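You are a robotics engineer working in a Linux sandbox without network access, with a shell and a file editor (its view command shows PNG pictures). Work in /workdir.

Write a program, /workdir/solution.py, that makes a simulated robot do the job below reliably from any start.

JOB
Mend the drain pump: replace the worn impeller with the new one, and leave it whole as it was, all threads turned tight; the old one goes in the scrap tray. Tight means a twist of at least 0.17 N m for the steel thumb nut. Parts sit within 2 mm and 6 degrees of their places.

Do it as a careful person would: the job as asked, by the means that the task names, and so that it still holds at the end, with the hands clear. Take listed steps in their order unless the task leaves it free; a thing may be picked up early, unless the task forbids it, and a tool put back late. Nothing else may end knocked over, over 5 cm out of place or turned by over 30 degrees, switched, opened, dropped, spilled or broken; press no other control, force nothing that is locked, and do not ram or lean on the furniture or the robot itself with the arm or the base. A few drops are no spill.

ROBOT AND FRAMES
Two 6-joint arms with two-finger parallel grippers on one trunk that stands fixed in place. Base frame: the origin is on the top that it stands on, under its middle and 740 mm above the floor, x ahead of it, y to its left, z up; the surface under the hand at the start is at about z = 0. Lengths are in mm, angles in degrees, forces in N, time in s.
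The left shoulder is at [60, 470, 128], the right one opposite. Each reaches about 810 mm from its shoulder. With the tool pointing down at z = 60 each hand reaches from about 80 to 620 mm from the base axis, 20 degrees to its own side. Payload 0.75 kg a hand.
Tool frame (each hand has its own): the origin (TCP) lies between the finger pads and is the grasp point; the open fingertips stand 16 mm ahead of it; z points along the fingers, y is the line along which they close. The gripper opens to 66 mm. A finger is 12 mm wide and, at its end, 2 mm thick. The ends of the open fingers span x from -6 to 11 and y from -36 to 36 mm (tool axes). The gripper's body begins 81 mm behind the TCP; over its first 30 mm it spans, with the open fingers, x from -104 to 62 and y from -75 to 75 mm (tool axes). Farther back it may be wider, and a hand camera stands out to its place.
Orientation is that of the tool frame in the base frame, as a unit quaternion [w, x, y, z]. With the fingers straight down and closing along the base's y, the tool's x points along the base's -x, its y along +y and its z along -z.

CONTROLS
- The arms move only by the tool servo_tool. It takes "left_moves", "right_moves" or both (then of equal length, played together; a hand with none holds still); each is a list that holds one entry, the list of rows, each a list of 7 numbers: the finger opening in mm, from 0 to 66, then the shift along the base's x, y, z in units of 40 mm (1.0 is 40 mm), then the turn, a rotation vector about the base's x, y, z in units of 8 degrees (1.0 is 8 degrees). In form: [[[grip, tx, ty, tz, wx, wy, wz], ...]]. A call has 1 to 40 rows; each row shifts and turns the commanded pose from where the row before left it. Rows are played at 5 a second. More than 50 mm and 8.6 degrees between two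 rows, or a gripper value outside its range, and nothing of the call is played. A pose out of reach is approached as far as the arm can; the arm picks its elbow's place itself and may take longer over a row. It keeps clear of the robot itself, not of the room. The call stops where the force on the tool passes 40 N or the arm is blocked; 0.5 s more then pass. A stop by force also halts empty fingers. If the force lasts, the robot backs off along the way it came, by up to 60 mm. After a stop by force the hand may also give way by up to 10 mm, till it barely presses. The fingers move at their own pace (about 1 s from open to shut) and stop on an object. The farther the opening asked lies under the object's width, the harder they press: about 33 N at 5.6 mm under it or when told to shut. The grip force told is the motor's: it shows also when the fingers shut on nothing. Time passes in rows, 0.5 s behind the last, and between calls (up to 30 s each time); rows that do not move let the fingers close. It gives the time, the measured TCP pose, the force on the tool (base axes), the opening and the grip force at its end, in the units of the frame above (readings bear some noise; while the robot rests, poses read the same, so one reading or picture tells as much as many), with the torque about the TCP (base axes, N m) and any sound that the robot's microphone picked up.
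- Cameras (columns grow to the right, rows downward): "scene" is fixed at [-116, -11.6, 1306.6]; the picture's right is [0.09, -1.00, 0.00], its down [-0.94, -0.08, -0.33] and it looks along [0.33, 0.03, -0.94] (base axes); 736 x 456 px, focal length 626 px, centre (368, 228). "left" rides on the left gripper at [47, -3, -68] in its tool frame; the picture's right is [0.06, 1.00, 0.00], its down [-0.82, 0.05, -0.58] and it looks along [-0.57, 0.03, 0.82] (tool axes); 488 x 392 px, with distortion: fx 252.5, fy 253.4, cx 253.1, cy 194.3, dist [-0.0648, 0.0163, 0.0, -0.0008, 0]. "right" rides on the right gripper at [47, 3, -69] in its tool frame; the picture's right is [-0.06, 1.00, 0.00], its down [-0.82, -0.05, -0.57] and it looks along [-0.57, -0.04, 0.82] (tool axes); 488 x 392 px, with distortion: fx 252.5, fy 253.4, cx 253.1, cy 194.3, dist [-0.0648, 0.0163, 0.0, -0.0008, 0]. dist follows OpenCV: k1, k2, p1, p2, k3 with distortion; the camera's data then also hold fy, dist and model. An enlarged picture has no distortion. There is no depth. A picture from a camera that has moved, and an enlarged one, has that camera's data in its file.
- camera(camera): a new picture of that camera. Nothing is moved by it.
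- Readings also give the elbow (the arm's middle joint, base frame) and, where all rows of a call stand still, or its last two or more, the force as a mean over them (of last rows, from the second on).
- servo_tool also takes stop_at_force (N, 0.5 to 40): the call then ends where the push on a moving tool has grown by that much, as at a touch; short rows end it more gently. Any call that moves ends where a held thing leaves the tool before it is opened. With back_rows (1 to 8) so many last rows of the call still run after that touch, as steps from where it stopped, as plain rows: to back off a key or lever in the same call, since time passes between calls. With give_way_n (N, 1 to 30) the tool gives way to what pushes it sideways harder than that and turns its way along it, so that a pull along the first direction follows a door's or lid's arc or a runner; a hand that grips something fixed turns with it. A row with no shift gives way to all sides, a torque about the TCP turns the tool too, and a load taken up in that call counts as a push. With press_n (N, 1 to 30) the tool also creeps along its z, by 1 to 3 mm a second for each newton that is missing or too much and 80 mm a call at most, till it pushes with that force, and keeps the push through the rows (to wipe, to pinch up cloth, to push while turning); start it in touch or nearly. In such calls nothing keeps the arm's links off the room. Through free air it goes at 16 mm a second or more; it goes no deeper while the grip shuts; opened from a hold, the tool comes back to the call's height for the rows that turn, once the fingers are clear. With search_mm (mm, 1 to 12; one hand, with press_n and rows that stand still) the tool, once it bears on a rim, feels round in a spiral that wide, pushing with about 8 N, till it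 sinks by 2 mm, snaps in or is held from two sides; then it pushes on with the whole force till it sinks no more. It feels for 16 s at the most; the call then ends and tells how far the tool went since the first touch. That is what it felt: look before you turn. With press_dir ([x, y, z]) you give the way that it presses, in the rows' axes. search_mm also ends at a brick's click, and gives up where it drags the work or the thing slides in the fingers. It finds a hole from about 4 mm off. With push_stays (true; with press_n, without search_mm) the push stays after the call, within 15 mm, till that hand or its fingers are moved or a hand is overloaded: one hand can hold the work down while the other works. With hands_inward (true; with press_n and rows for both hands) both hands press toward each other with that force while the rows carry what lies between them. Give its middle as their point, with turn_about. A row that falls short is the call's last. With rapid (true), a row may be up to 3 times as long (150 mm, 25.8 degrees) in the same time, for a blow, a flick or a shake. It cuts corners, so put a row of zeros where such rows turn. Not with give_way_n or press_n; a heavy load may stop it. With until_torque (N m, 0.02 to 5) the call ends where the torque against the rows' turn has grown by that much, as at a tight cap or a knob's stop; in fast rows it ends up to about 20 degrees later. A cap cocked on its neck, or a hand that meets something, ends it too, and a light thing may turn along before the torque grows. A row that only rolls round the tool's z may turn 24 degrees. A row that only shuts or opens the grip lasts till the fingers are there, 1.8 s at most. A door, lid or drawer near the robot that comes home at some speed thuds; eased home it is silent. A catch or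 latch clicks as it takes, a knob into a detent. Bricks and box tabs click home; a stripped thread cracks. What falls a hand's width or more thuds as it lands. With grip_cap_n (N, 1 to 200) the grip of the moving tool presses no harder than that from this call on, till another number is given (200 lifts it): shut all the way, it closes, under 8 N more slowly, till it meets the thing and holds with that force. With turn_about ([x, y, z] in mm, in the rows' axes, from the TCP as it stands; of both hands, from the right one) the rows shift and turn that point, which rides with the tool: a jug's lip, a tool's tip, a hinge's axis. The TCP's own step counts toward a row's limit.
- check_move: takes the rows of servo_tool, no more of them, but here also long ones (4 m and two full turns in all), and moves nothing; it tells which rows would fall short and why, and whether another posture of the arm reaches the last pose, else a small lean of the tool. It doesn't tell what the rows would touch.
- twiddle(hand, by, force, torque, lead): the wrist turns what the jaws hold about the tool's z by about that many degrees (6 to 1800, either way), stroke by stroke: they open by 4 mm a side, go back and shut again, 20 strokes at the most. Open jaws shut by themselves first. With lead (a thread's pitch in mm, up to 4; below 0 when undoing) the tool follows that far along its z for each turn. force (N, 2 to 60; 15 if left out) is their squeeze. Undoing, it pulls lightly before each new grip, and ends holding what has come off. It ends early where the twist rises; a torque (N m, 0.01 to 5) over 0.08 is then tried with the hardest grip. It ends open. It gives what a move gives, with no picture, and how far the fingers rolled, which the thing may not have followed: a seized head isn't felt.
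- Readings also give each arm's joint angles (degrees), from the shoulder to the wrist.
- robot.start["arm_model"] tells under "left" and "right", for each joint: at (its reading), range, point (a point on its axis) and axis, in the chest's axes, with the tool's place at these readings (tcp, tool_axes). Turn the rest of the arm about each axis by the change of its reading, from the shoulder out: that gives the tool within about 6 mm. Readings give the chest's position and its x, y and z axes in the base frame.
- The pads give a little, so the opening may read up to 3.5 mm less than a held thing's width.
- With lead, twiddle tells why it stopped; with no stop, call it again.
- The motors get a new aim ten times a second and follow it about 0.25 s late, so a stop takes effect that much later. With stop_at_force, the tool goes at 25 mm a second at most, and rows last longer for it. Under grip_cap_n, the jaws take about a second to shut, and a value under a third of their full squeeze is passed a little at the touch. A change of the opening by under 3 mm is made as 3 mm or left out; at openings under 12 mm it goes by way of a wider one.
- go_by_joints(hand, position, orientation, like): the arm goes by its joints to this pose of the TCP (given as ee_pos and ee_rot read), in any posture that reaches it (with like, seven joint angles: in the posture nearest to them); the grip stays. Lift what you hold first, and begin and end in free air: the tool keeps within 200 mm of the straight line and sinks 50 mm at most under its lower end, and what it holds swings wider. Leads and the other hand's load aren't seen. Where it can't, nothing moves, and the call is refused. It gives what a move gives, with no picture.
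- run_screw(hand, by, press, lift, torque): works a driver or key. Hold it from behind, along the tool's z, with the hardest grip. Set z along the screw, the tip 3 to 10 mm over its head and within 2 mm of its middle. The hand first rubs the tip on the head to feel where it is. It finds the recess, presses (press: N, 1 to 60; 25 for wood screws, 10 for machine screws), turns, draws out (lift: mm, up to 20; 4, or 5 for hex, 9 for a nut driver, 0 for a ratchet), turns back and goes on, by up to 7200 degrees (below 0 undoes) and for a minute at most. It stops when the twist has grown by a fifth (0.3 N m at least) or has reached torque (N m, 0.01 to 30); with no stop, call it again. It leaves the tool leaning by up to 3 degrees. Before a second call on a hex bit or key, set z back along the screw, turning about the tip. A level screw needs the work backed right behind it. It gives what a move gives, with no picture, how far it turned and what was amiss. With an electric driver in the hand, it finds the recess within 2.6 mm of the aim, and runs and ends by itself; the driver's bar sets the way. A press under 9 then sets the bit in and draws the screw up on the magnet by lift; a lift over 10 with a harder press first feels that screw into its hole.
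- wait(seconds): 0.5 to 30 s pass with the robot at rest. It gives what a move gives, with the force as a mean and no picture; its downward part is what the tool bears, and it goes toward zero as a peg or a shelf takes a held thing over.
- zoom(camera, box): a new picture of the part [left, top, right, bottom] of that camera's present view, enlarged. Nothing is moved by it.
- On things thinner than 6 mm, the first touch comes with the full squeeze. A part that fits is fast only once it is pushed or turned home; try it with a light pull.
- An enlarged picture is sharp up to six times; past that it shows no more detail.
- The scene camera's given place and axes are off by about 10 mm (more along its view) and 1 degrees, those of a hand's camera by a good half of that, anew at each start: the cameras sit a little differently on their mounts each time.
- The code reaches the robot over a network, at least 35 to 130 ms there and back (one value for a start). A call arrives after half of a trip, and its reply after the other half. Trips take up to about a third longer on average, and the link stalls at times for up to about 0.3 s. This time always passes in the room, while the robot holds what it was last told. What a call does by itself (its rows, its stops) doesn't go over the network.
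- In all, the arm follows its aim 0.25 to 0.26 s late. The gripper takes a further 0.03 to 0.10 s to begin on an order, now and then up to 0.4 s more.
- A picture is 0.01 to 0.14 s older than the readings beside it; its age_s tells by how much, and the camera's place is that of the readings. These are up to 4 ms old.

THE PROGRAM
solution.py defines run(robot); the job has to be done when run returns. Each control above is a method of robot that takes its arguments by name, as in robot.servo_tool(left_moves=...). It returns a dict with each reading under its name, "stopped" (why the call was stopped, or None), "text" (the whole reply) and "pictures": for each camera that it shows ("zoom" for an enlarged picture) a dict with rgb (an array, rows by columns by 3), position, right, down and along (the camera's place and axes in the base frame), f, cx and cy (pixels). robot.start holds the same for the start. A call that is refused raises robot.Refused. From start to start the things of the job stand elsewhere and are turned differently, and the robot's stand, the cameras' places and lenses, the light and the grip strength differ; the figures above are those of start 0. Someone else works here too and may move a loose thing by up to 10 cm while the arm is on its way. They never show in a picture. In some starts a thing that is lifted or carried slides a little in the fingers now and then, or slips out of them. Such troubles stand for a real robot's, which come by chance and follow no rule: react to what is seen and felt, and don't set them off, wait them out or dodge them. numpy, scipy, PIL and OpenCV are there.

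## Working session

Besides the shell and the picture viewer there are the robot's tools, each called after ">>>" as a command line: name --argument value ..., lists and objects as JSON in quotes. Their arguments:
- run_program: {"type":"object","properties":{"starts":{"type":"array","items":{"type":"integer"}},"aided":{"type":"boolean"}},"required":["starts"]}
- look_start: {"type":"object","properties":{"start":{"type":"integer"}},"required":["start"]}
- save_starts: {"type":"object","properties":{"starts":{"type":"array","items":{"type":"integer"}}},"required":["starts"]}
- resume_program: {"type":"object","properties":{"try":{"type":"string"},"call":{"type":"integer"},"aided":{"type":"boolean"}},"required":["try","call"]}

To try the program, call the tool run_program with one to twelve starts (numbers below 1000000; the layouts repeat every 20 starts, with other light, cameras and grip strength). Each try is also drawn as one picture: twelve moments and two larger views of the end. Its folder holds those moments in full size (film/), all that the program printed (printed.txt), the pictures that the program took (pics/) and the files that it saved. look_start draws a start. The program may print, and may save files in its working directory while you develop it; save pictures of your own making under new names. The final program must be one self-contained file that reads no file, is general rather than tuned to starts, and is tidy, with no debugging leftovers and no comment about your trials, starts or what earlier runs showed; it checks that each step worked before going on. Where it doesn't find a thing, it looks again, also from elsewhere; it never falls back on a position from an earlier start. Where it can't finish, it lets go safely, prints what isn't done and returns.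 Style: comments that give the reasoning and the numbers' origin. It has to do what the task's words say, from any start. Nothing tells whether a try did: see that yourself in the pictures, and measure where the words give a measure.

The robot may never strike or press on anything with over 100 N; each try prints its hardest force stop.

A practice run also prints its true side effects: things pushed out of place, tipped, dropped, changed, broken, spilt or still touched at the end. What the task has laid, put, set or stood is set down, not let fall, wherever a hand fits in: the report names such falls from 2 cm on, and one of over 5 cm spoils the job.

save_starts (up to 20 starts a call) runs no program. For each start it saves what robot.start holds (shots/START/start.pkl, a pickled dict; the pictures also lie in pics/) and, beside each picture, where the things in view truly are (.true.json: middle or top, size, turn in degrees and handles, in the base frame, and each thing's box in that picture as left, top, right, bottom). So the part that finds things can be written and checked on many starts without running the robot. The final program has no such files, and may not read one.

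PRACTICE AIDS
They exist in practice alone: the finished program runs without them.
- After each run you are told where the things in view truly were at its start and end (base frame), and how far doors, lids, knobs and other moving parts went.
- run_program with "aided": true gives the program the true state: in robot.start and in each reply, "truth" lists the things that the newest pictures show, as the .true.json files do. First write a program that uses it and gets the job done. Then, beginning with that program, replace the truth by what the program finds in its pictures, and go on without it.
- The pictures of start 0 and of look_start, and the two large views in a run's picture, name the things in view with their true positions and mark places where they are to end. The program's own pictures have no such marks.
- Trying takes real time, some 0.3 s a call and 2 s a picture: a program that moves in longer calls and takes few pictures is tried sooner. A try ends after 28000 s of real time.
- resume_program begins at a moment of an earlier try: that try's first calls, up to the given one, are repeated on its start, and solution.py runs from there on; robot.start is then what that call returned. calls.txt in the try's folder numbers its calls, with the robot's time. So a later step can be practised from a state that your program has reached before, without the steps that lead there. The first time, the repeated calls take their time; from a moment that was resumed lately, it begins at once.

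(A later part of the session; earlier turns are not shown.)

View /workdir/m1.png

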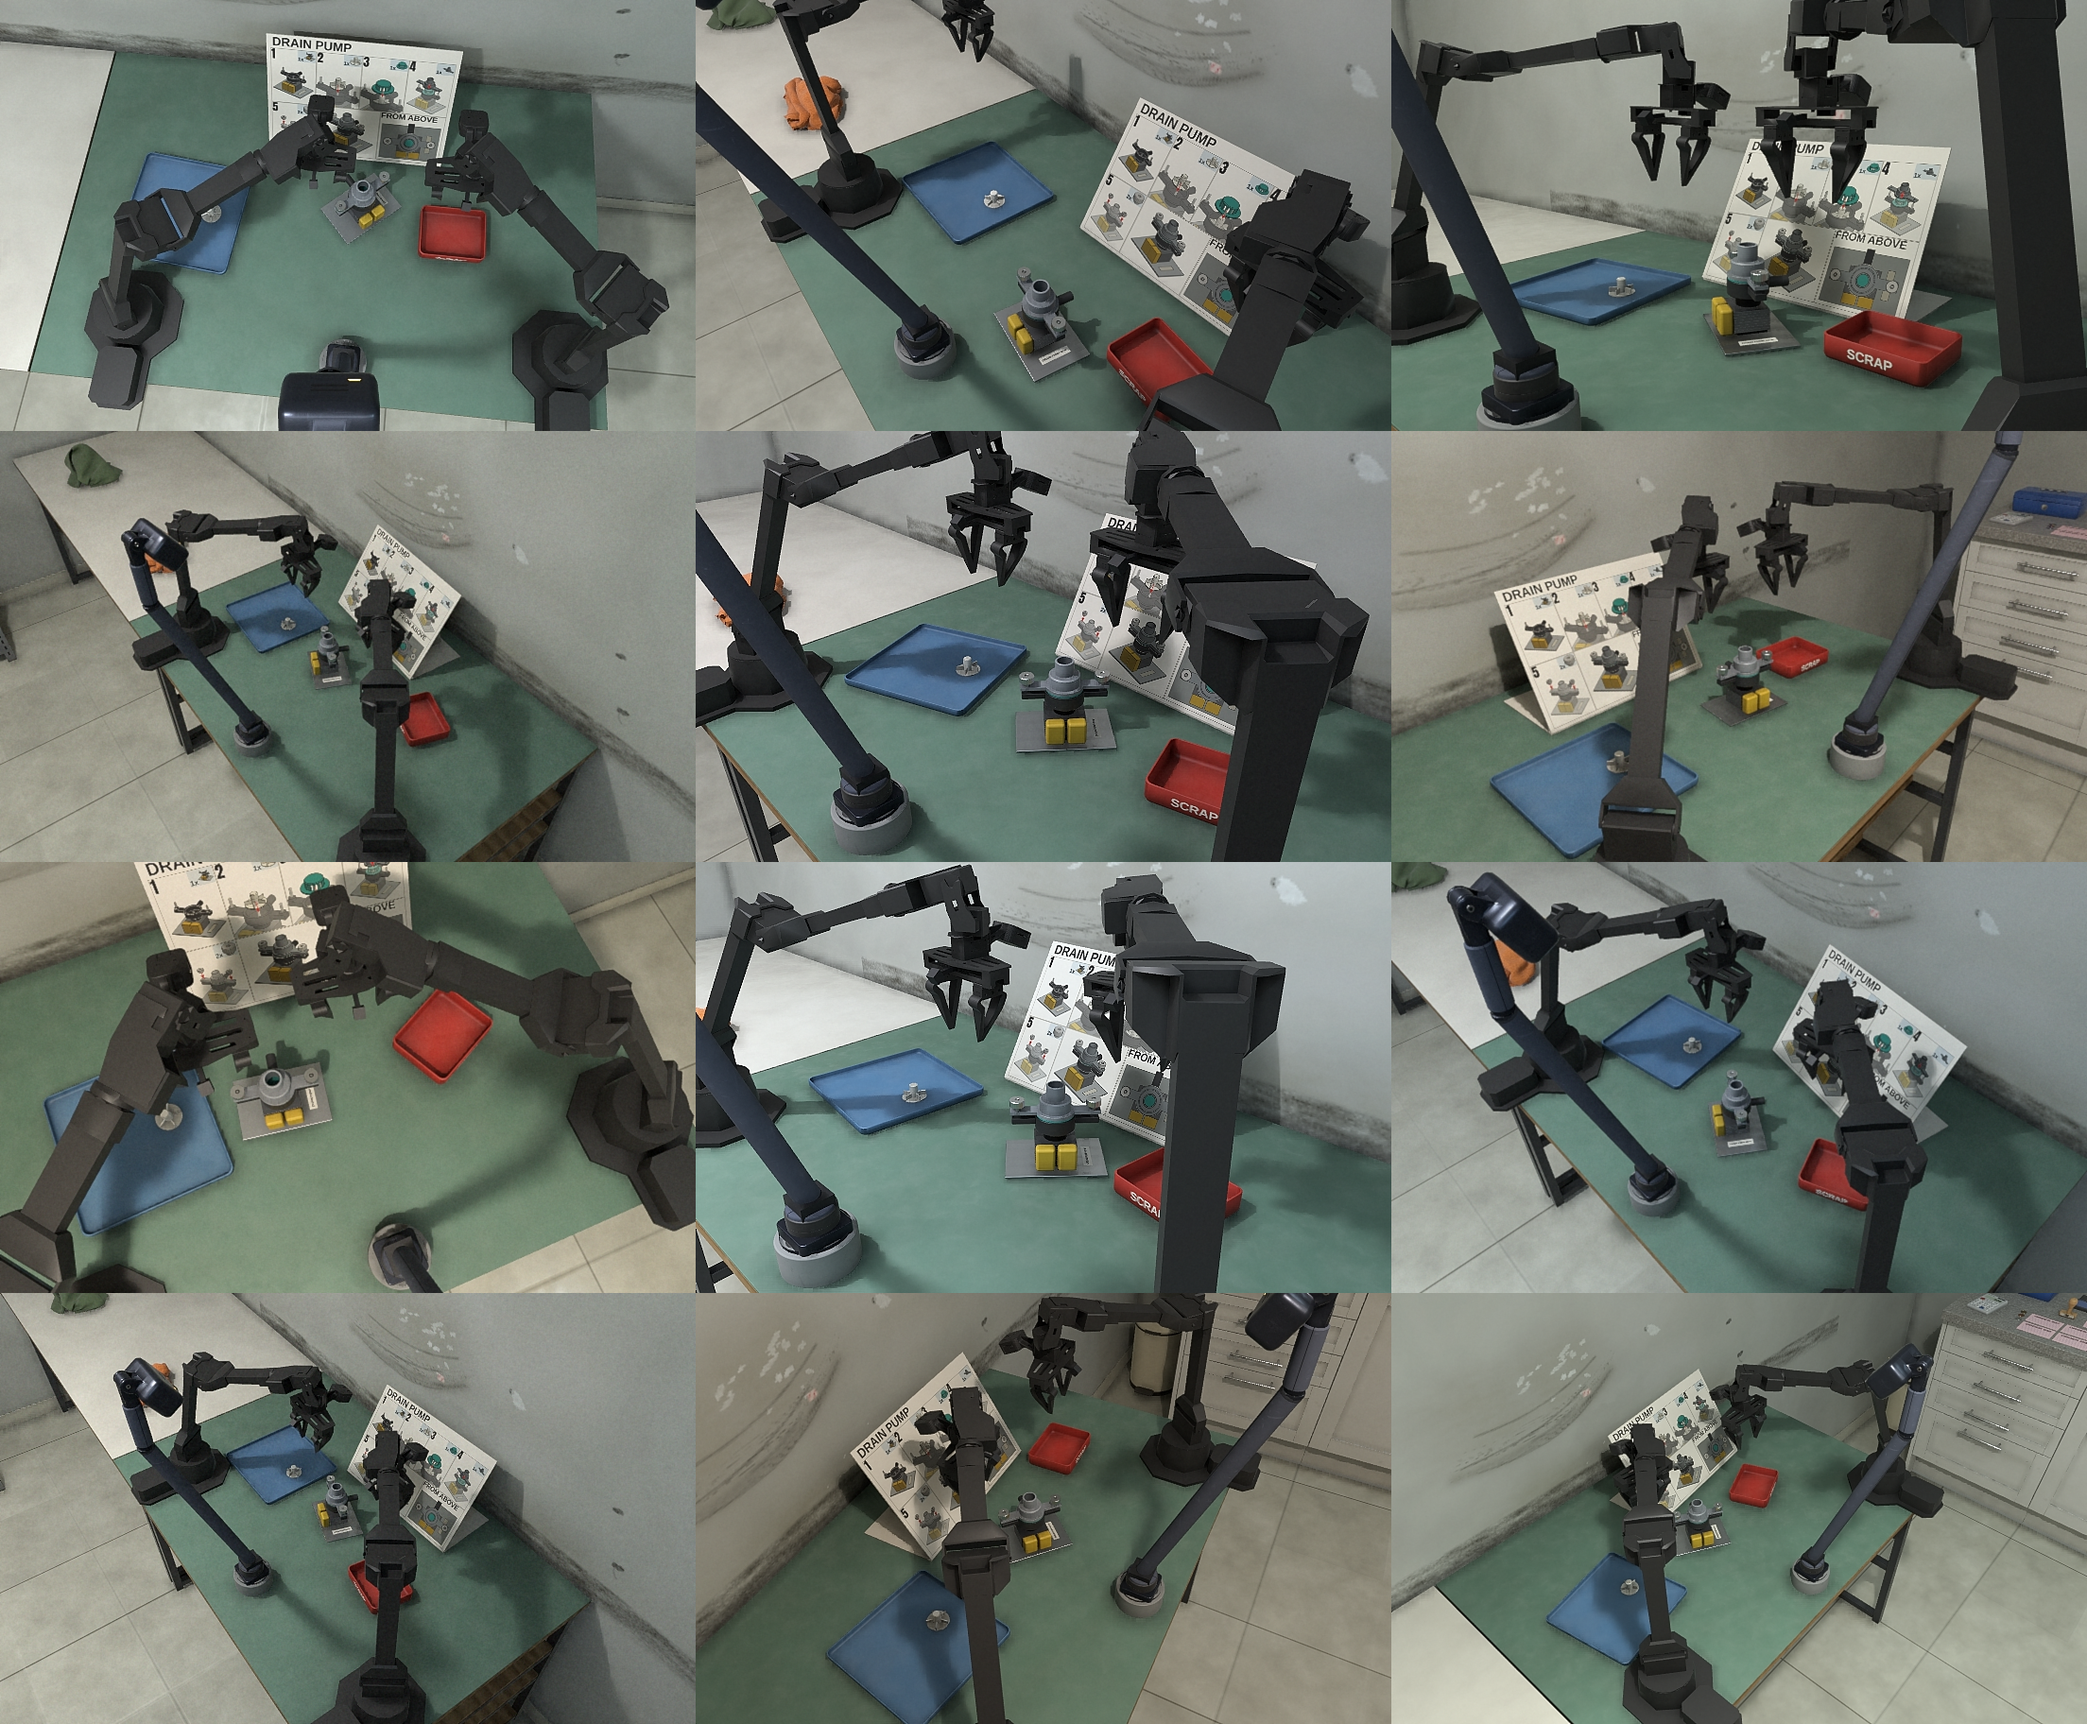

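View /workdir/m2.png

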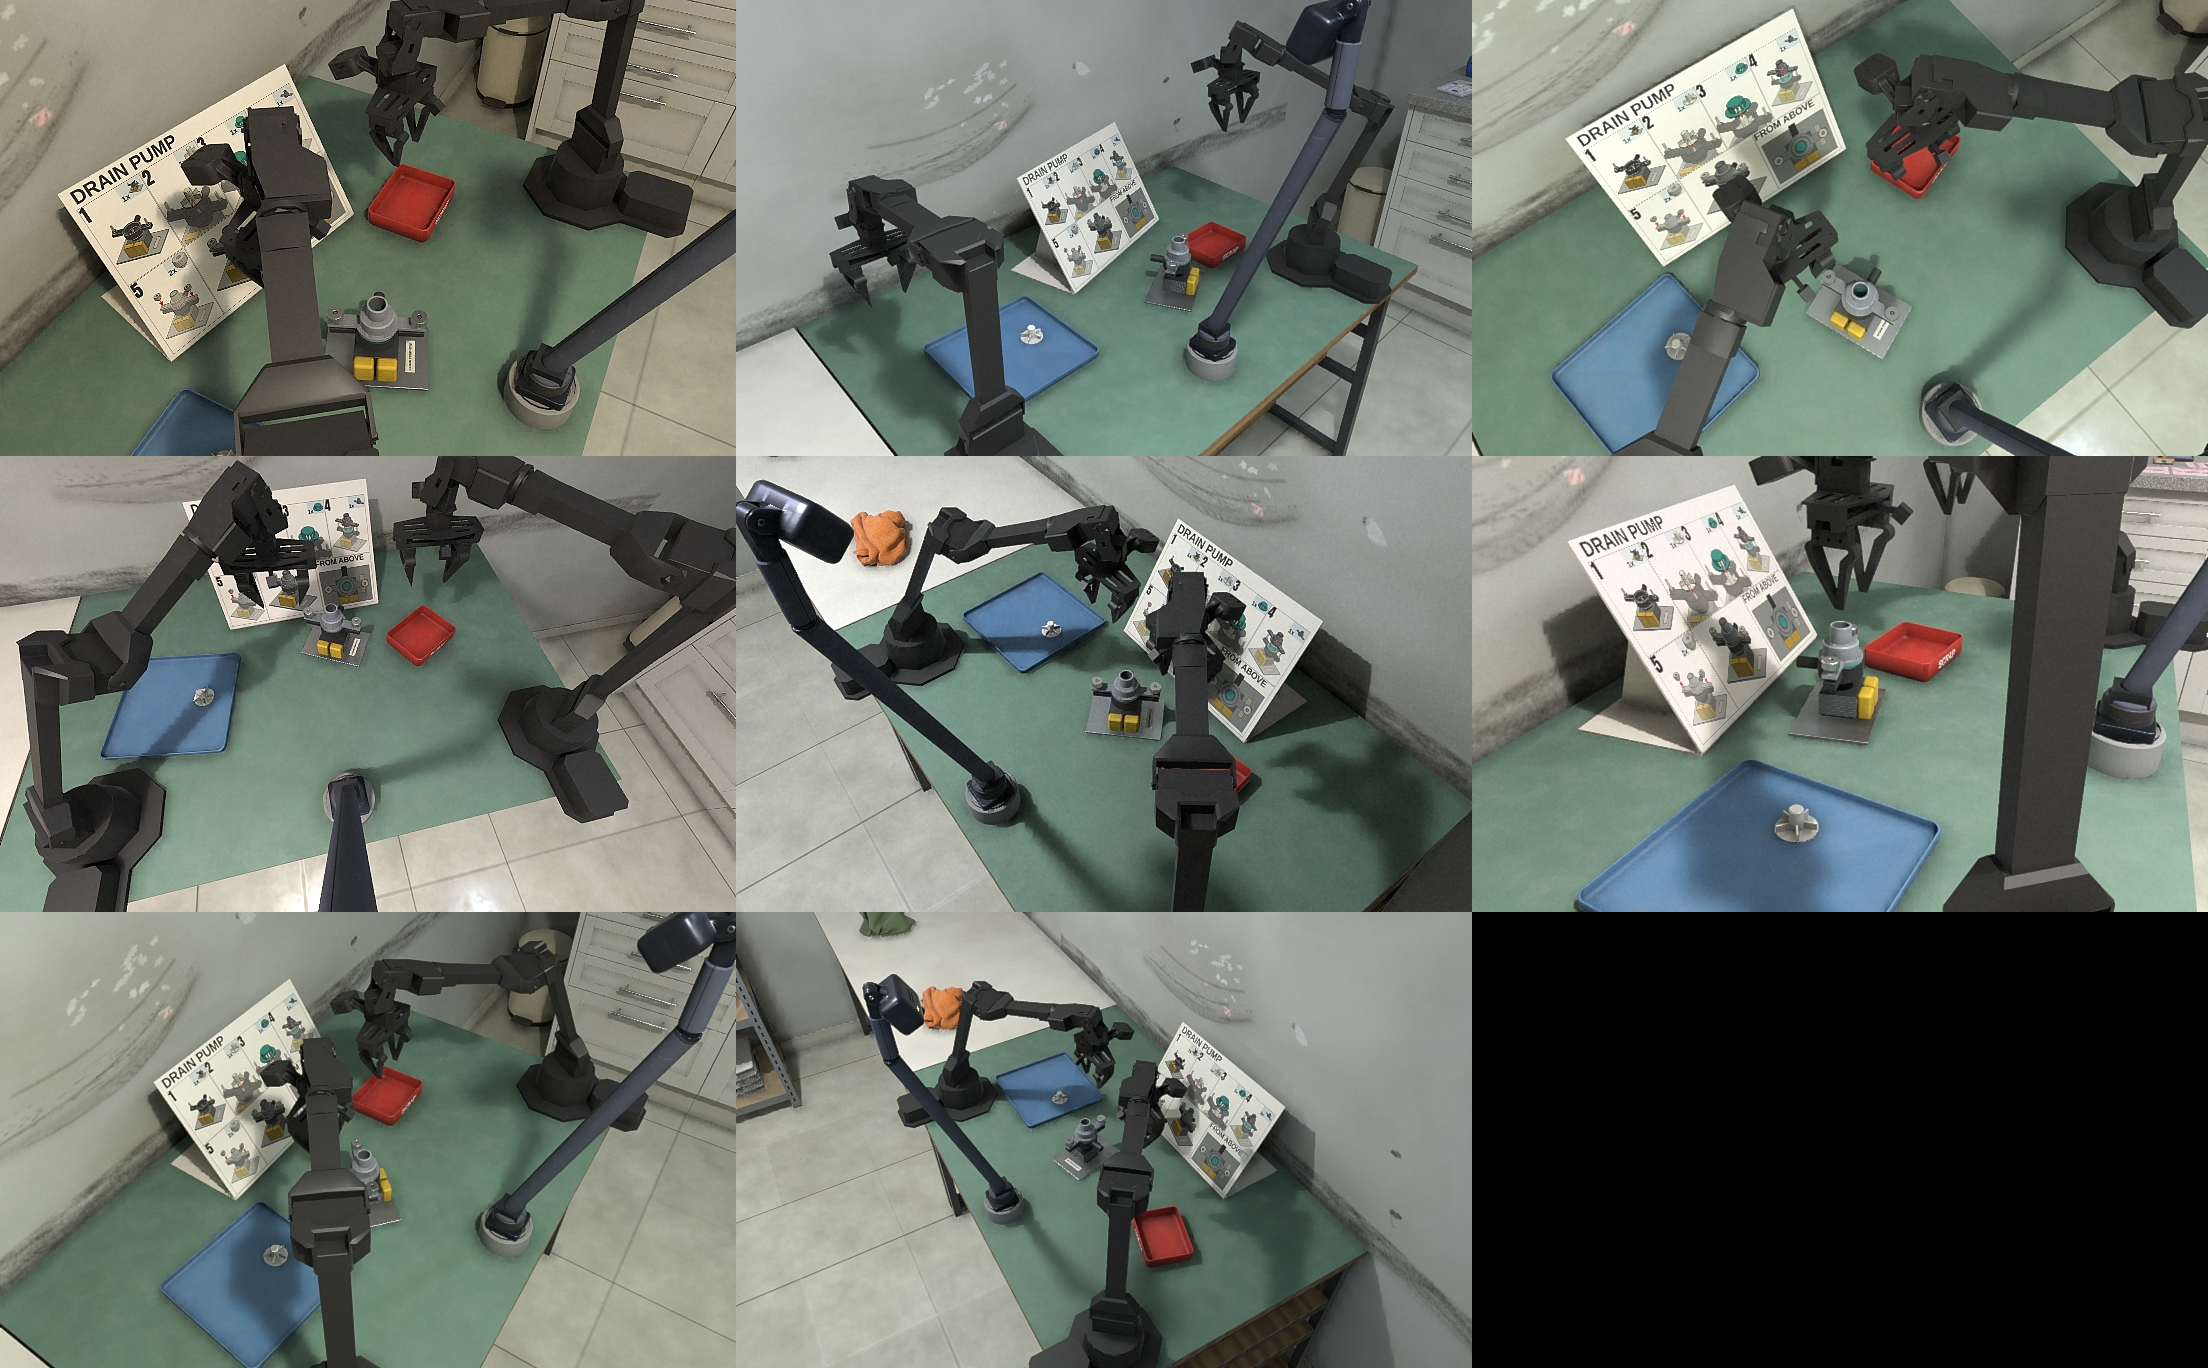

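```bash
cd /workdir; mkdir -p dev; cat > solution.py <<'EOF'
import numpy as np, time
from scipy.spatial.transform import Rotation as Rot
def R_of(q): return Rot.from_quat([q[1],q[2],q[3],q[0]]).as_matrix()
def run(robot):
    s=robot.start
    print([k for k in s])
    print([m for m in dir(robot) if not m.startswith('_')])
    r=robot.servo_tool(left_moves=[[[66,0,1,0.3,0,0,0]]*5],right_moves=[[[66,0,-1,0.3,0,0,0]]*5])
    print(r['text']); print(r.keys(), r['pictures'].keys())
    r=robot.camera(camera='scene')
    print(r['text']); print(r.keys())
    r=robot.zoom(camera='scene',box=[90,0,385,270])
    print(r['text']); print({k:(v.shape if k=='rgb' else v) for k,v in r['pictures']['zoom'].items()})
    r=robot.zoom(camera='scene',box=[100,60,240,190])
    r=robot.zoom(camera='scene',box=[220,20,360,150])
    r=robot.zoom(camera='scene',box=[140,140,280,270])
    r=robot.zoom(camera='scene',box=[250,90,390,220])
    r=robot.zoom(camera='scene',box=[320,250,460,370])
    print(r['text']); print({k:(v.shape if k=='rgb' else v) for k,v in r['pictures']['zoom'].items()})
    print(r.get('truth'))
EOF
```

```text
(no output)
```

>>> run_program --starts '[14]' --aided true

```text
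start 14: the program ran to its end; ended at 2 s after 8 calls; force stops 0; side effects: none; picture: runs/002_start14/film.png
truly, at the start (base frame, mm): pump motor middle [235.0, 12.0, 56.0], turned -157.0 degrees; new impeller middle [368.0, 311.0, 18.0], turned -81.0 degrees; lint strainer middle [234.0, 15.0, 95.0], turned -157.0 degrees; pump cover middle [234.0, 15.0, 113.0], turned -157.0 degrees; steel thumb nut middle [289.0, 39.0, 103.0], turned -157.0 degrees; steel thumb nut middle [179.0, -8.0, 103.0], turned -157.0 degrees; scrap tray top [417.0, -258.0, 4.0], turned -72.0 degrees; scrap tray middle [417.0, -258.0, 18.0], turned -72.0 degrees; pump leaflet middle [610.0, 50.0, 133.0], turned -90.0 degrees; pump parts tray middle [348.0, 368.0, 8.0], turned -81.0 degrees
truly, at the end (base frame, mm): pump motor middle [235.0, 12.0, 56.0], turned -157.0 degrees; new impeller middle [368.0, 311.0, 18.0], turned -81.0 degrees; lint strainer middle [234.0, 15.0, 95.0], turned -157.0 degrees; pump cover middle [234.0, 15.0, 113.0], turned -157.0 degrees; steel thumb nut middle [289.0, 39.0, 103.0], turned -157.0 degrees; steel thumb nut middle [179.0, -8.0, 103.0], turned -157.0 degrees; scrap tray top [417.0, -258.0, 4.0], turned -72.0 degrees; scrap tray middle [417.0, -258.0, 18.0], turned -72.0 degrees; pump parts tray middle [348.0, 368.0, 8.0], turned -81.0 degrees
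, -200.0]
chest position: [-0.1, -0.1, 128.0]
chest axes: [[1.0, 0.0, 0.0], [0.0, 1.0, 0.0], [0.0, 0.0, 1.0]]
dict_keys(['stopped', 'text', 'clock', 'left_ee_pos', 'left_ee_rot', 'left_ft_force', 'left_ft_torque', 'left_finger_gap', 'left_gripper_force', 'left_joint angles', 'left_elbow', 'right_ee_pos', 'right_ee_rot', 'right_ft_force', 'right_ft_torque', 'right_finger_gap', 'right_gripper_force', 'right_joint angles', 'right_elbow', "left joints allow a turn about the tool's z of", "right joints allow a turn about the tool's z of", 'chest position', 'chest axes', 'truth', 'pictures']) dict_keys([])
taken
dict_keys(['stopped', 'text', 'taken', 'truth', 'pictures'])
1.69 times; it has an f, cx and cy of its own
{'position': array([  34.9,  178.8, 1049. ]), 'right': array([-0.5868, -0.8097,  0.    ]), 'down': array([-0.7558,  0.5478, -0.3587]), 'along': array([ 0.2904, -0.2105, -0.9335]), 'f': 999.7, 'cx': 588.4, 'cy': 385.1, 'age_s': 0.027, 'rgb': (456, 736, 3)}
3.80 times; it has an f, cx and cy of its own
{'position': array([  34.9,  178.8, 1049. ]), 'right': array([-0.5868, -0.8097,  0.    ]), 'down': array([-0.7558,  0.5478, -0.3587]), 'along': array([ 0.2904, -0.2105, -0.9335]), 'f': 2249.4, 'cx': 284.4, 'cy': -83.6, 'age_s': 0.024, 'rgb': (456, 736, 3)}
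[{'name': 'pump motor', 'centre': [235.0, 12.0, 56.0], 'size': [160.0, 117.0, 111.0], 'yaw': -157.0, 'tilt': 0, 'foot_top_z': [0.0, 111.0]}, {'name': 'new impeller', 'centre': [368.0, 311.0, 18.0], 'size': [47.0, 45.0, 28.0], 'yaw': -81.0, 'tilt': 0, 'foot_top_z': [4.0, 32.0]}, {'name': 'lint strainer', 'centre': [234.0, 15.0, 95.0], 'size': [60.0, 60.0, 25.0], 'yaw': -157.0, 'tilt': 0, 'foot_top_z': [82.0, 107.0]}, {'name': 'pump cover', 'centre': [234.0, 15.0, 113.0], 'size': [142.0, 62.0, 48.0], 'yaw': -157.0, 'tilt': 0, 'foot_top_z': [89.0, 137.0]}, {'name': 'steel thumb nut', 'centre': [289.0, 39.0, 103.0], 'size': [24.0, 24.0, 17.0], 'yaw': -157.0, 'tilt': 0, 'foot_top_z': [95.0, 112.0]}, {'name': 'steel thumb nut', 'centre': [179.0, -8.0, 103.0], 'size': [24.0, 24.0, 17.0], 'yaw': -157.0, 'tilt': 0, 'foot_top_z': [95.0, 112.0]}, {'name': 'scrap tray', 'top': [417.0, -258.0, 4.0], 'size': [144.0, 114.0], 'yaw': -72.0}, {'name': 'scrap tray', 'centre': [417.0, -258.0, 18.0], 'size': [150.0, 120.0, 35.0], 'yaw': -72.0, 'tilt': 0, 'foot_top_z': [0.0, 35.0]}, {'name': 'pump parts tray', 'centre': [348.0, 368.0, 8.0], 'size': [266.0, 260.0, 16.0], 'yaw': -81.0, 'tilt': 0, 'foot_top_z': [0.0, 16.0]}]
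```

```bash
cd /workdir; ls -R runs | head -60; cat runs/002_start14/printed.txt | head -50; cat runs/002_start14/calls.txt; python3 -c "
from PIL import Image
import glob
fs=sorted(glob.glob('runs/002_start14/pics/*zoom*.png'))
W=Image.new('RGB',(736*2,456*3))
for i,f in enumerate(fs): W.paste(Image.open(f),(736*(i%2),456*(i//2)))
W.save('m1.png')
"
```

```text
runs:
002_start14

runs/002_start14:
calls.txt
film
film.png
pics
printed.txt
solution.py

runs/002_start14/film:
00_0s.png
01_0s.png
02_0s.png
03_2s.png
04_2s.png
05_2s.png
06_2s.png
07_2s.png
08_2s.png
09_2s.png
10_2s.png
11_2s.png

runs/002_start14/pics:
000_left.json
000_left.png
000_right.json
000_right.png
000_scene.json
000_scene.png
002_scene.json
002_scene.png
003_zoom.json
003_zoom.png
004_zoom.json
004_zoom.png
005_zoom.json
005_zoom.png
006_zoom.json
006_zoom.png
007_zoom.json
007_zoom.png
008_zoom.json
008_zoom.png
['stopped', 'text', 'clock', 'left_ee_pos', 'left_ee_rot', 'left_ft_force', 'left_ft_torque', 'left_finger_gap', 'left_gripper_force', 'left_joint angles', 'left_elbow', 'right_ee_pos', 'right_ee_rot', 'right_ft_force', 'right_ft_torque', 'right_finger_gap', 'right_gripper_force', 'right_joint angles', 'right_elbow', 'chest position', 'chest axes', 'truth', 'pictures', 'arm_model']
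['Refused', 'start']
clock: 1.6
left_ee_pos: [269.4, 308.7, 351.9]
left_ee_rot: [-0.006, 0.001, 1.0, 0.006]
left_ft_force: [2.1, -2.6, 2.9]
left_ft_torque: [-0.05, -0.03, 0.03]
left_finger_gap: 65.9
left_gripper_force: 0.0
left_joint angles: [37.7, -12.7, 0.0, 79.6, -0.1, 114.2, 37.4]
left_elbow: [54.0, 475.1, 434.0]
right_ee_pos: [327.8, -340.2, 338.1]
right_ee_rot: [-0.006, -0.001, 1.0, -0.002]
right_ft_force: [2.3, 0.6, 2.5]
right_ft_torque: [0.04, -0.06, -0.02]
right_finger_gap: 65.9
right_gripper_force: 0.1
right_joint angles: [25.7, -7.7, 0.0, 77.3, 0.2, 111.2, 25.6]
right_elbow: [76.9, -461.9, 433.1]
left joints allow a turn about the tool's z of: [210.0, -130.0]
right joints allow a turn about the tool's z of: [150.0, -200.0]
chest position: [-0.1, -0.1, 128.0]
chest axes: [[1.0, 0.0, 0.0], [0.0, 1.0, 0.0], [0.0, 0.0, 1.0]]
dict_keys(['stopped', 'text', 'clock', 'left_ee_pos', 'left_ee_rot', 'left_ft_force', 'left_ft_torque', 'left_finger_gap', 'left_gripper_force', 'left_joint angles', 'left_elbow', 'right_ee_pos', 'right_ee_rot', 'right_ft_force', 'right_ft_torque', 'right_finger_gap', 'right_gripper_force', 'right_joint angles', 'right_elbow', "left joints allow a turn about the tool's z of", "right joints allow a turn about the tool's z of", 'chest position', 'chest axes', 'truth', 'pictures']) dict_keys([])
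taken
dict_keys(['stopped', 'text', 'taken', 'truth', 'pictures'])
1.69 times; it has an f, cx and cy of its own
{'position': array([  34.9,  178.8, 1049. ]), 'right': array([-0.5868, -0.8097,  0.    ]), 'down': array([-0.7558,  0.5478, -0.3587]), 'along': array([ 0.2904, -0.2105, -0.9335]), 'f': 999.7, 'cx': 588.4, 'cy': 385.1, 'age_s': 0.027, 'rgb': (456, 736, 3)}
3.80 times; it has an f, cx and cy of its own
{'position': array([  34.9,  178.8, 1049. ]), 'right': array([-0.5868, -0.8097,  0.    ]), 'down': array([-0.7558,  0.5478, -0.3587]), 'along': array([ 0.2904, -0.2105, -0.9335]), 'f': 2249.4, 'cx': 284.4, 'cy': -83.6, 'age_s': 0.024, 'rgb': (456, 736, 3)}
[{'name': 'pump motor', 'centre': [235.0, 12.0, 56.0], 'size': [160.0, 117.0, 111.0], 'yaw': -157.0, 'tilt': 0, 'foot_top_z': [0.0, 111.0]}, {'name': 'new impeller', 'centre': [368.0, 311.0, 18.0], 'size': [47.0, 45.0, 28.0], 'yaw': -81.0, 'tilt': 0, 'foot_top_z': [4.0, 32.0]}, {'name': 'lint strainer', 'centre': [234.0, 15.0, 95.0], 'size': [60.0, 60.0, 25.0], 'yaw': -157.0, 'tilt': 0, 'foot_top_z': [82.0, 107.0]}, {'name': 'pump cover', 'centre': [234.0, 15.0, 113.0], 'size': [142.0, 62.0, 48.0], 'yaw': -157.0, 'tilt': 0, 'foot_top_z': [89.0, 137.0]}, {'name': 'steel thumb nut', 'centre': [289.0, 39.0, 103.0], 'size': [24.0, 24.0, 17.0], 'yaw': -157.0, 'tilt': 0, 'foot_top_z': [95.0, 112.0]}, {'name': 'steel thumb nut', 'centre': [179.0, -8.0, 103.0], 'size': [24.0, 24.0, 17.0], 'yaw': -157.0, 'tilt': 0, 'foot_top_z': [95.0, 112.0]}, {'name': 'scrap tray', 'top': [417.0, -258.0, 4.0], 'size': [144.0, 114.0], 'yaw': -72.0}, {'name': 'scrap tray', 'centre': [417.0, -258.0, 18.0], 'size': [150.0, 120.0, 35.0], 'yaw': -72.0, 'tilt': 0, 'foot_top_z': [0.0, 35.0]}, {'name': 'pump parts tray', 'centre': [348.0, 368.0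, 8.0], 'size': [266.0, 260.0, 16.0], 'yaw': -81.0, 'tilt': 0, 'foot_top_z': [0.0, 16.0]}]
1 1.6 s servo_tool
2 1.7 s camera
3 1.8 s zoom
4 1.8 s zoom
5 1.9 s zoom
6 2.0 s zoom
7 2.1 s zoom
8 2.2 s zoom
```

View /workdir/m1.png

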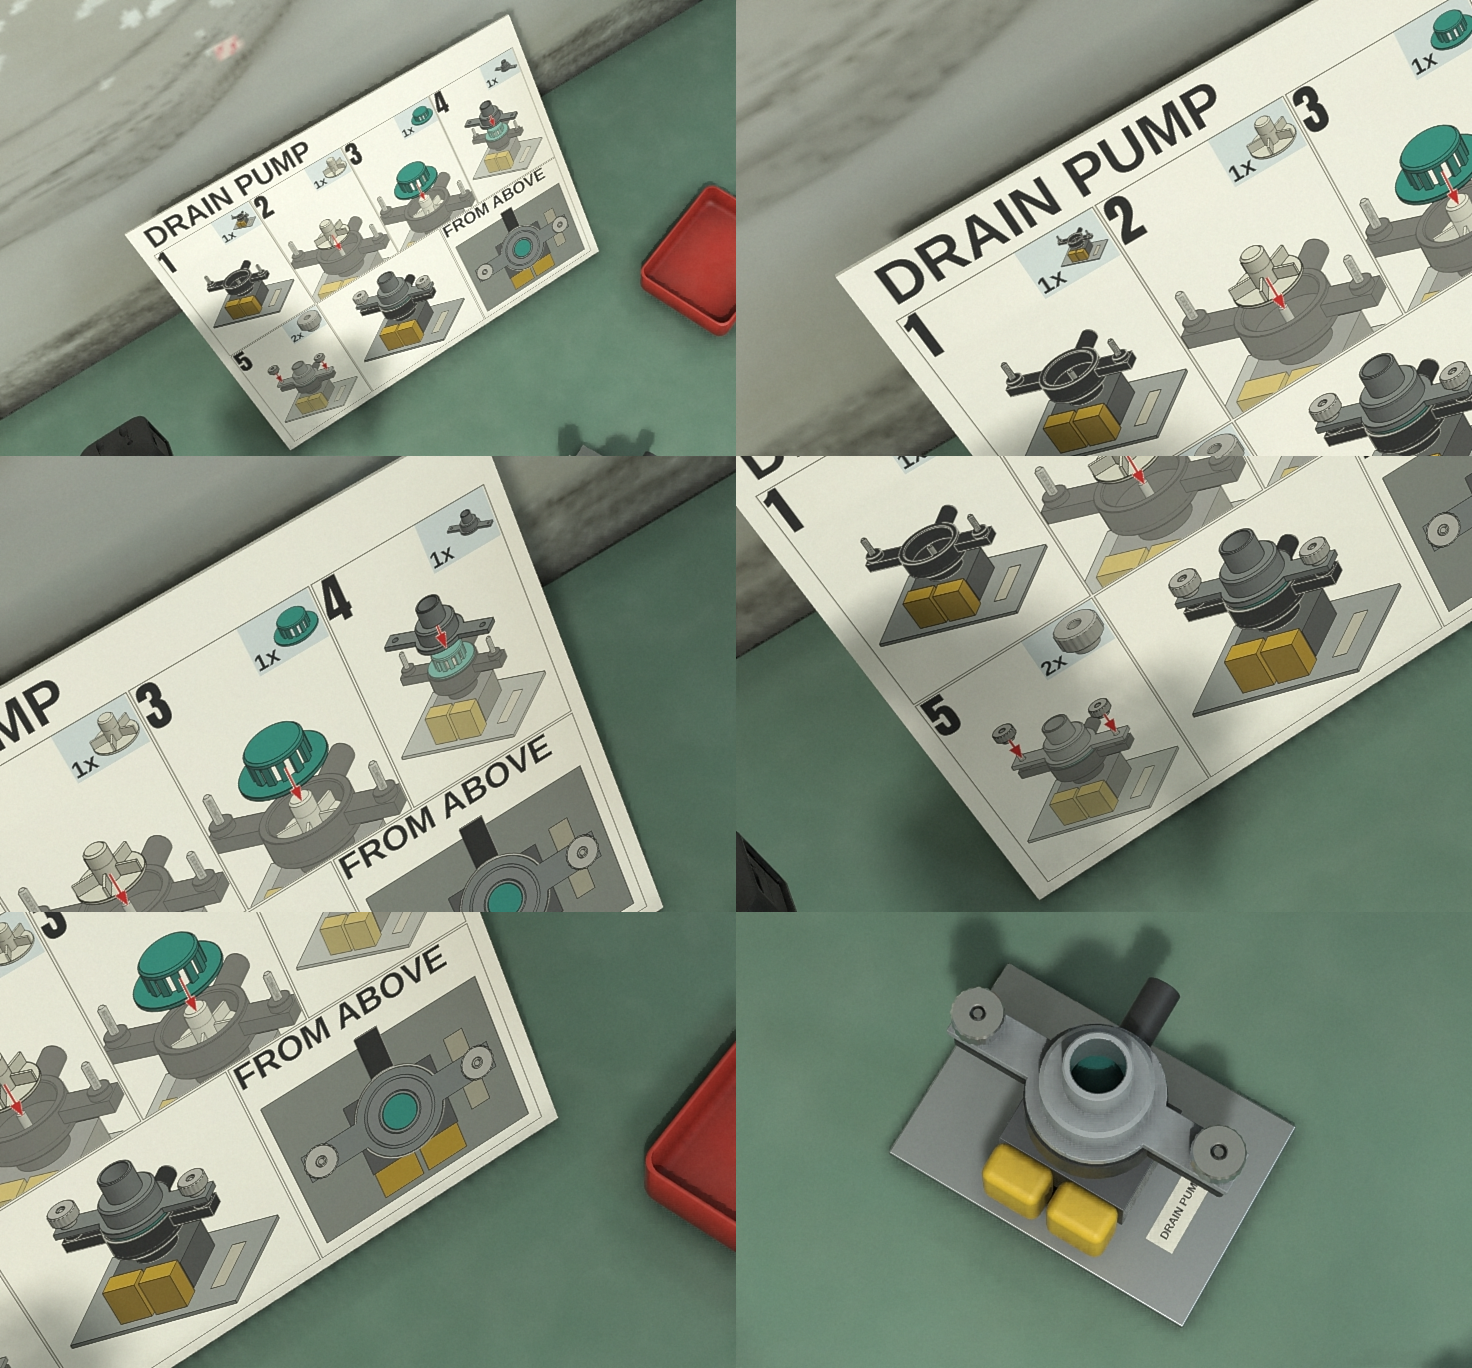

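```bash
cd /workdir
cat > dev/base.py <<'EOF'
import numpy as np, time, pickle, os
from scipy.spatial.transform import Rotation as Rot
np.set_printoptions(precision=2, suppress=True, linewidth=200)
def R_of(q): return Rot.from_quat([q[1],q[2],q[3],q[0]]).as_matrix()
def rv(R): return Rot.from_matrix(R).as_rotvec(degrees=True)
def Rv(v): return Rot.from_rotvec(np.array(v,float),degrees=True).as_matrix()
DOWN=np.diag([-1.,1,-1])
def Rz(a): return Rv([0,0,a])
class Arm:
    def __init__(s,robot,hand,st):
        s.robot=robot; s.hand=hand; s.st=st; s.grip=66
    @property
    def p(s): return np.array(s.st['r'][s.hand+'_ee_pos'],float)
    @property
    def R(s): return R_of(s.st['r'][s.hand+'_ee_rot'])
    def g(s,k): return s.st['r'][s.hand+'_'+k]
    def rows(s,rows,**kw):
        r=s.robot.servo_tool(**{s.hand+'_moves':[[[float(x) for x in row] for row in rows]]},**kw); s.st['r']=r; return r
    def move(s,d,w=(0,0,0),grip=None,step=30,astep=8,hold=0,**kw):
        if grip is not None: s.grip=grip
        d=np.array(d,float); w=np.array(w,float)
        n=int(max(1,np.ceil(np.linalg.norm(d)/step),np.ceil(np.linalg.norm(w)/astep)))
        rows=[[s.grip,*(d/n/40),*(w/n/8)]]*n+[[s.grip,0,0,0,0,0,0]]*hold
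        for i in range(0,len(rows),40):
            r=s.rows(rows[i:i+40],**kw)
            if r['stopped']: print('STOPPED',r['stopped']); break
        return r
    def goto(s,p,R=None,it=1,**kw):
        for i in range(it):
            r=s.move(np.array(p)-s.p, rv(R@s.R.T) if R is not None else (0,0,0),**kw)
        return r
    def show(s,t=''):
        print(t,'t',s.st['r']['clock'],'p',s.p,'rv',rv(s.R@DOWN.T),'F',s.g('ft_force'),'T',s.g('ft_torque'),'gap',s.g('finger_gap'),s.g('gripper_force'),'q',s.g('joint angles'),s.st['r']['stopped'] or '')
LOG=[]
def snap(a,box=None,tag='',cam=None):
    cam=cam or a.hand
    r=a.robot.camera(camera=cam) if box is None else a.robot.zoom(camera=cam,box=[int(b) for b in box])
    pic=list(r['pictures'].values())[0]
    LOG.append(dict(tag=tag,pic=pic,read={k:v for k,v in a.st['r'].items() if k not in('pictures','text','arm_model')},truth=r.get('truth'),hand=a.hand,cam=cam,box=box))
    return pic
def dump(): pickle.dump(LOG,open('log.pkl','wb'))
def thing(r,name): return [t for t in r['truth'] if t['name']==name and 'centre' in t]
EOF
cat > dev/e1.py <<'EOF'
def run(robot):
    print(os.getcwd(), os.listdir('.'), os.path.exists('/workdir/dev/base.py'))
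    st={'r':robot.start}; L=Arm(robot,'left',st); Rr=Arm(robot,'right',st)
    c=np.array(thing(robot.start,'pump cover')[0]['centre'])
    Rr.goto([300,-330,300]); 
    L.show('start')
    for i in range(3): L.move([0,0,0]); L.show('zero')
    for d in ([0,0,5],[0,0,-5],[0,0,-5],[0,0,5],[1,0,0],[1,0,0],[1,0,0],[1,0,0],[1,0,0],[-1,0,0],[-1,0,0],[-1,0,0],[-1,0,0],[-1,0,0],[0,1,0],[0,1,0],[0,1,0],[0,1,0],[0,-1,0],[0,-1,0],[0,-1,0],[0,-1,0],[0,0,1],[0,0,1],[0,0,1],[0,0,1],[0,0,-1],[0,0,-1],[0,0,-1],[0,0,-1]):
        p=L.p; L.move(d); print(d, L.p-p, rv(L.R@DOWN.T), L.g('ft_force'))
    for g in (66,45,24,0):
        L.move([0,0,0],grip=g); L.show(); snap(L,tag=f'g{g}')
    snap(L,[203,154,303,234],'tips')
    L.move([0,0,0],grip=66)
    for yaw in (0,-70):
        for z in (230,170):
            for i in range(3):
                L.goto([c[0],c[1],z],Rz(yaw)@DOWN); L.show()
            snap(L,tag=f'y{yaw}z{z}')
    snap(L,[120,30,380,240],'z')
    dump()
EOF
cat dev/base.py dev/e1.py > solution.py
```

```text
(no output)
```

>>> run_program --starts '[6]' --aided true

```text
start 6: the program ran to its end; ended at 48 s after 61 calls; force stops 0; side effects: none; picture: runs/003_start6/film.png
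truly, at the start (base frame, mm): pump motor middle [322.0, 83.0, 56.0], turned -99.0 degrees; new impeller middle [366.0, 278.0, 18.0], turned -88.0 degrees; lint strainer middle [319.0, 84.0, 95.0], turned -99.0 degrees; pump cover middle [319.0, 84.0, 113.0], turned -99.0 degrees; steel thumb nut middle [328.0, 143.0, 103.0], turned -99.0 degrees; steel thumb nut middle [309.0, 25.0, 103.0], turned -99.0 degrees; scrap tray top [321.0, -227.0, 4.0], turned -63.0 degrees; scrap tray middle [321.0, -227.0, 18.0], turned -63.0 degrees; pump leaflet middle [595.0, -46.0, 133.0], turned -96.0 degrees; pump parts tray middle [354.0, 338.0, 8.0], turned -88.0 degrees
truly, at the end (base frame, mm): pump motor middle [322.0, 83.0, 56.0], turned -99.0 degrees; lint strainer middle [319.0, 84.0, 95.0], turned -99.0 degrees; pump cover middle [319.0, 84.0, 113.0], turned -99.0 degrees; steel thumb nut middle [328.0, 143.0, 103.0], turned -99.0 degrees; steel thumb nut middle [309.0, 25.0, 103.0], turned -99.0 degrees; scrap tray top [321.0, -227.0, 4.0], turned -63.0 degrees; pump parts tray middle [354.0, 338.0, 8.0], turned -88.0 degrees; pump leaflet middle [595.0, -46.0, 133.0], turned -96.0 degrees; scrap tray middle [321.0, -227.0, 18.0], turned -63.0 degrees
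1  0.1 -2. ] [ 0.92  0.69 -0.23] [2.4, -1.5, 1.1]
 t 29.8 p [318.3 156.1 271.1] rv [ 0.92  0.69 -0.34] F [1.4, -2.5, 1.8] T [0.03, 0.03, -0.03] gap 66.0 0.0 q [50.5, 11.2, 0.0, 67.2, 0.0, 102.7, 50.2] 
 t 31.1 p [318.2 156.1 271. ] rv [ 0.92  0.69 -0.34] F [0.3, -1.2, 0.7] T [-0.02, 0.01, -0.01] gap 44.9 0.0 q [50.5, 11.2, 0.0, 67.3, 0.0, 102.7, 50.2] 
 t 32.2 p [318.5 156.2 271.1] rv [ 0.92  0.69 -0.34] F [0.3, -0.8, 0.5] T [0.01, 0.06, -0.03] gap 24.1 0.1 q [50.5, 11.2, 0.0, 67.3, 0.0, 102.7, 50.2] 
 t 33.5 p [318.4 156.2 271.1] rv [ 0.92  0.8  -0.34] F [1.6, -1.1, 1.1] T [0.04, 0.04, -0.03] gap 0.0 25.8 q [50.5, 11.2, 0.0, 67.3, 0.0, 102.7, 50.2] 
 t 36.6 p [314.   87.3 228.5] rv [ 0.34  0.11 -0.23] F [-3.4, 4.6, -1.7] T [0.01, 0.08, -0.06] gap 66.0 0.1 q [56.4, 21.0, 0.0, 61.0, -0.1, 98.3, 56.1] 
 t 37.4 p [317.7  81.8 229.6] rv [-0.11 -0.23 -0.23] F [-2.8, 3.9, -2.4] T [-0.05, -0.03, -0.04] gap 66.0 0.1 q [56.4, 22.3, 0.0, 58.8, -0.1, 98.7, 56.2] 
 t 38.1 p [320.3  83.2 229.8] rv [-0.11 -0.23  0.11] F [-3.3, 3.8, -2.1] T [-0.05, -0.06, 0.02] gap 66.0 0.0 q [56.1, 22.4, 0.0, 58.7, -0.1, 98.8, 56.2] 
 t 39.3 p [322.1  82.3 168.4] rv [0.23 0.11 0.34] F [1.4, -2.6, 0.7] T [0.0, -0.03, 0.01] gap 66.0 0.1 q [55.9, 22.3, 0.0, 70.5, 0.1, 87.4, 56.2] 
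 t 40.0 p [321.2  84.7 165.1] rv [0.46 0.34 0.23] F [3.1, -4.6, -0.1] T [-0.03, -0.04, -0.02] gap 66.0 0.1 q [55.8, 22.2, 0.0, 71.4, 0.1, 87.1, 56.1] 
 t 40.8 p [319.4  85.3 168.6] rv [0.11 0.23 0.23] F [3.3, -4.6, 1.2] T [0.02, -0.06, 0.03] gap 66.0 0.1 q [55.9, 21.5, 0.0, 71.8, 0.1, 87.0, 56.1] 
 t 43.3 p [315.5  85.2 237.8] rv [ -1.83   1.46 -69.88] F [-3.5, 4.3, -2.2] T [-0.01, -0.05, 0.04] gap 66.0 0.0 q [55.5, 22.4, 0.0, 57.1, 2.1, 101.2, -14.0] 
 t 44.2 p [321.7  83.6 235.1] rv [ -0.49  -0.24 -70.05] F [0.1, 0.8, 1.0] T [0.02, 0.06, 0.04] gap 66.0 0.1 q [55.8, 22.5, 0.0, 57.4, 0.3, 99.8, -14.3] 
 t 45.0 p [319.8  83.  222.2] rv [  0.     0.37 -70.3 ] F [2.4, -3.5, 1.6] T [0.03, 0.07, -0.01] gap 66.0 0.0 q [56.1, 22.5, 0.0, 59.9, 0.1, 97.9, -14.3] 
 t 46.1 p [318.5  84.9 166.3] rv [  0.61   0.86 -70.37] F [3.9, -5.5, 0.2] T [0.01, 0.05, -0.05] gap 66.0 0.2 q [56.2, 22.0, 0.0, 71.4, -0.2, 87.6, -14.2] 
 t 46.9 p [318.7  83.9 169.8] rv [  0.12   0.   -70.05] F [3.4, -4.1, 0.7] T [0.08, 0.01, -0.02] gap 66.0 0.0 q [56.2, 21.4, 0.0, 71.6, -0.1, 86.9, -13.9] 
 t 47.7 p [318.7  83.9 169.8] rv [  0.    -0.12 -70.05] F [2.8, -4.0, 0.6] T [0.08, 0.0, -0.01] gap 66.0 0.0 q [56.2, 21.4, 0.0, 71.6, -0.1, 86.9, -13.9]
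```

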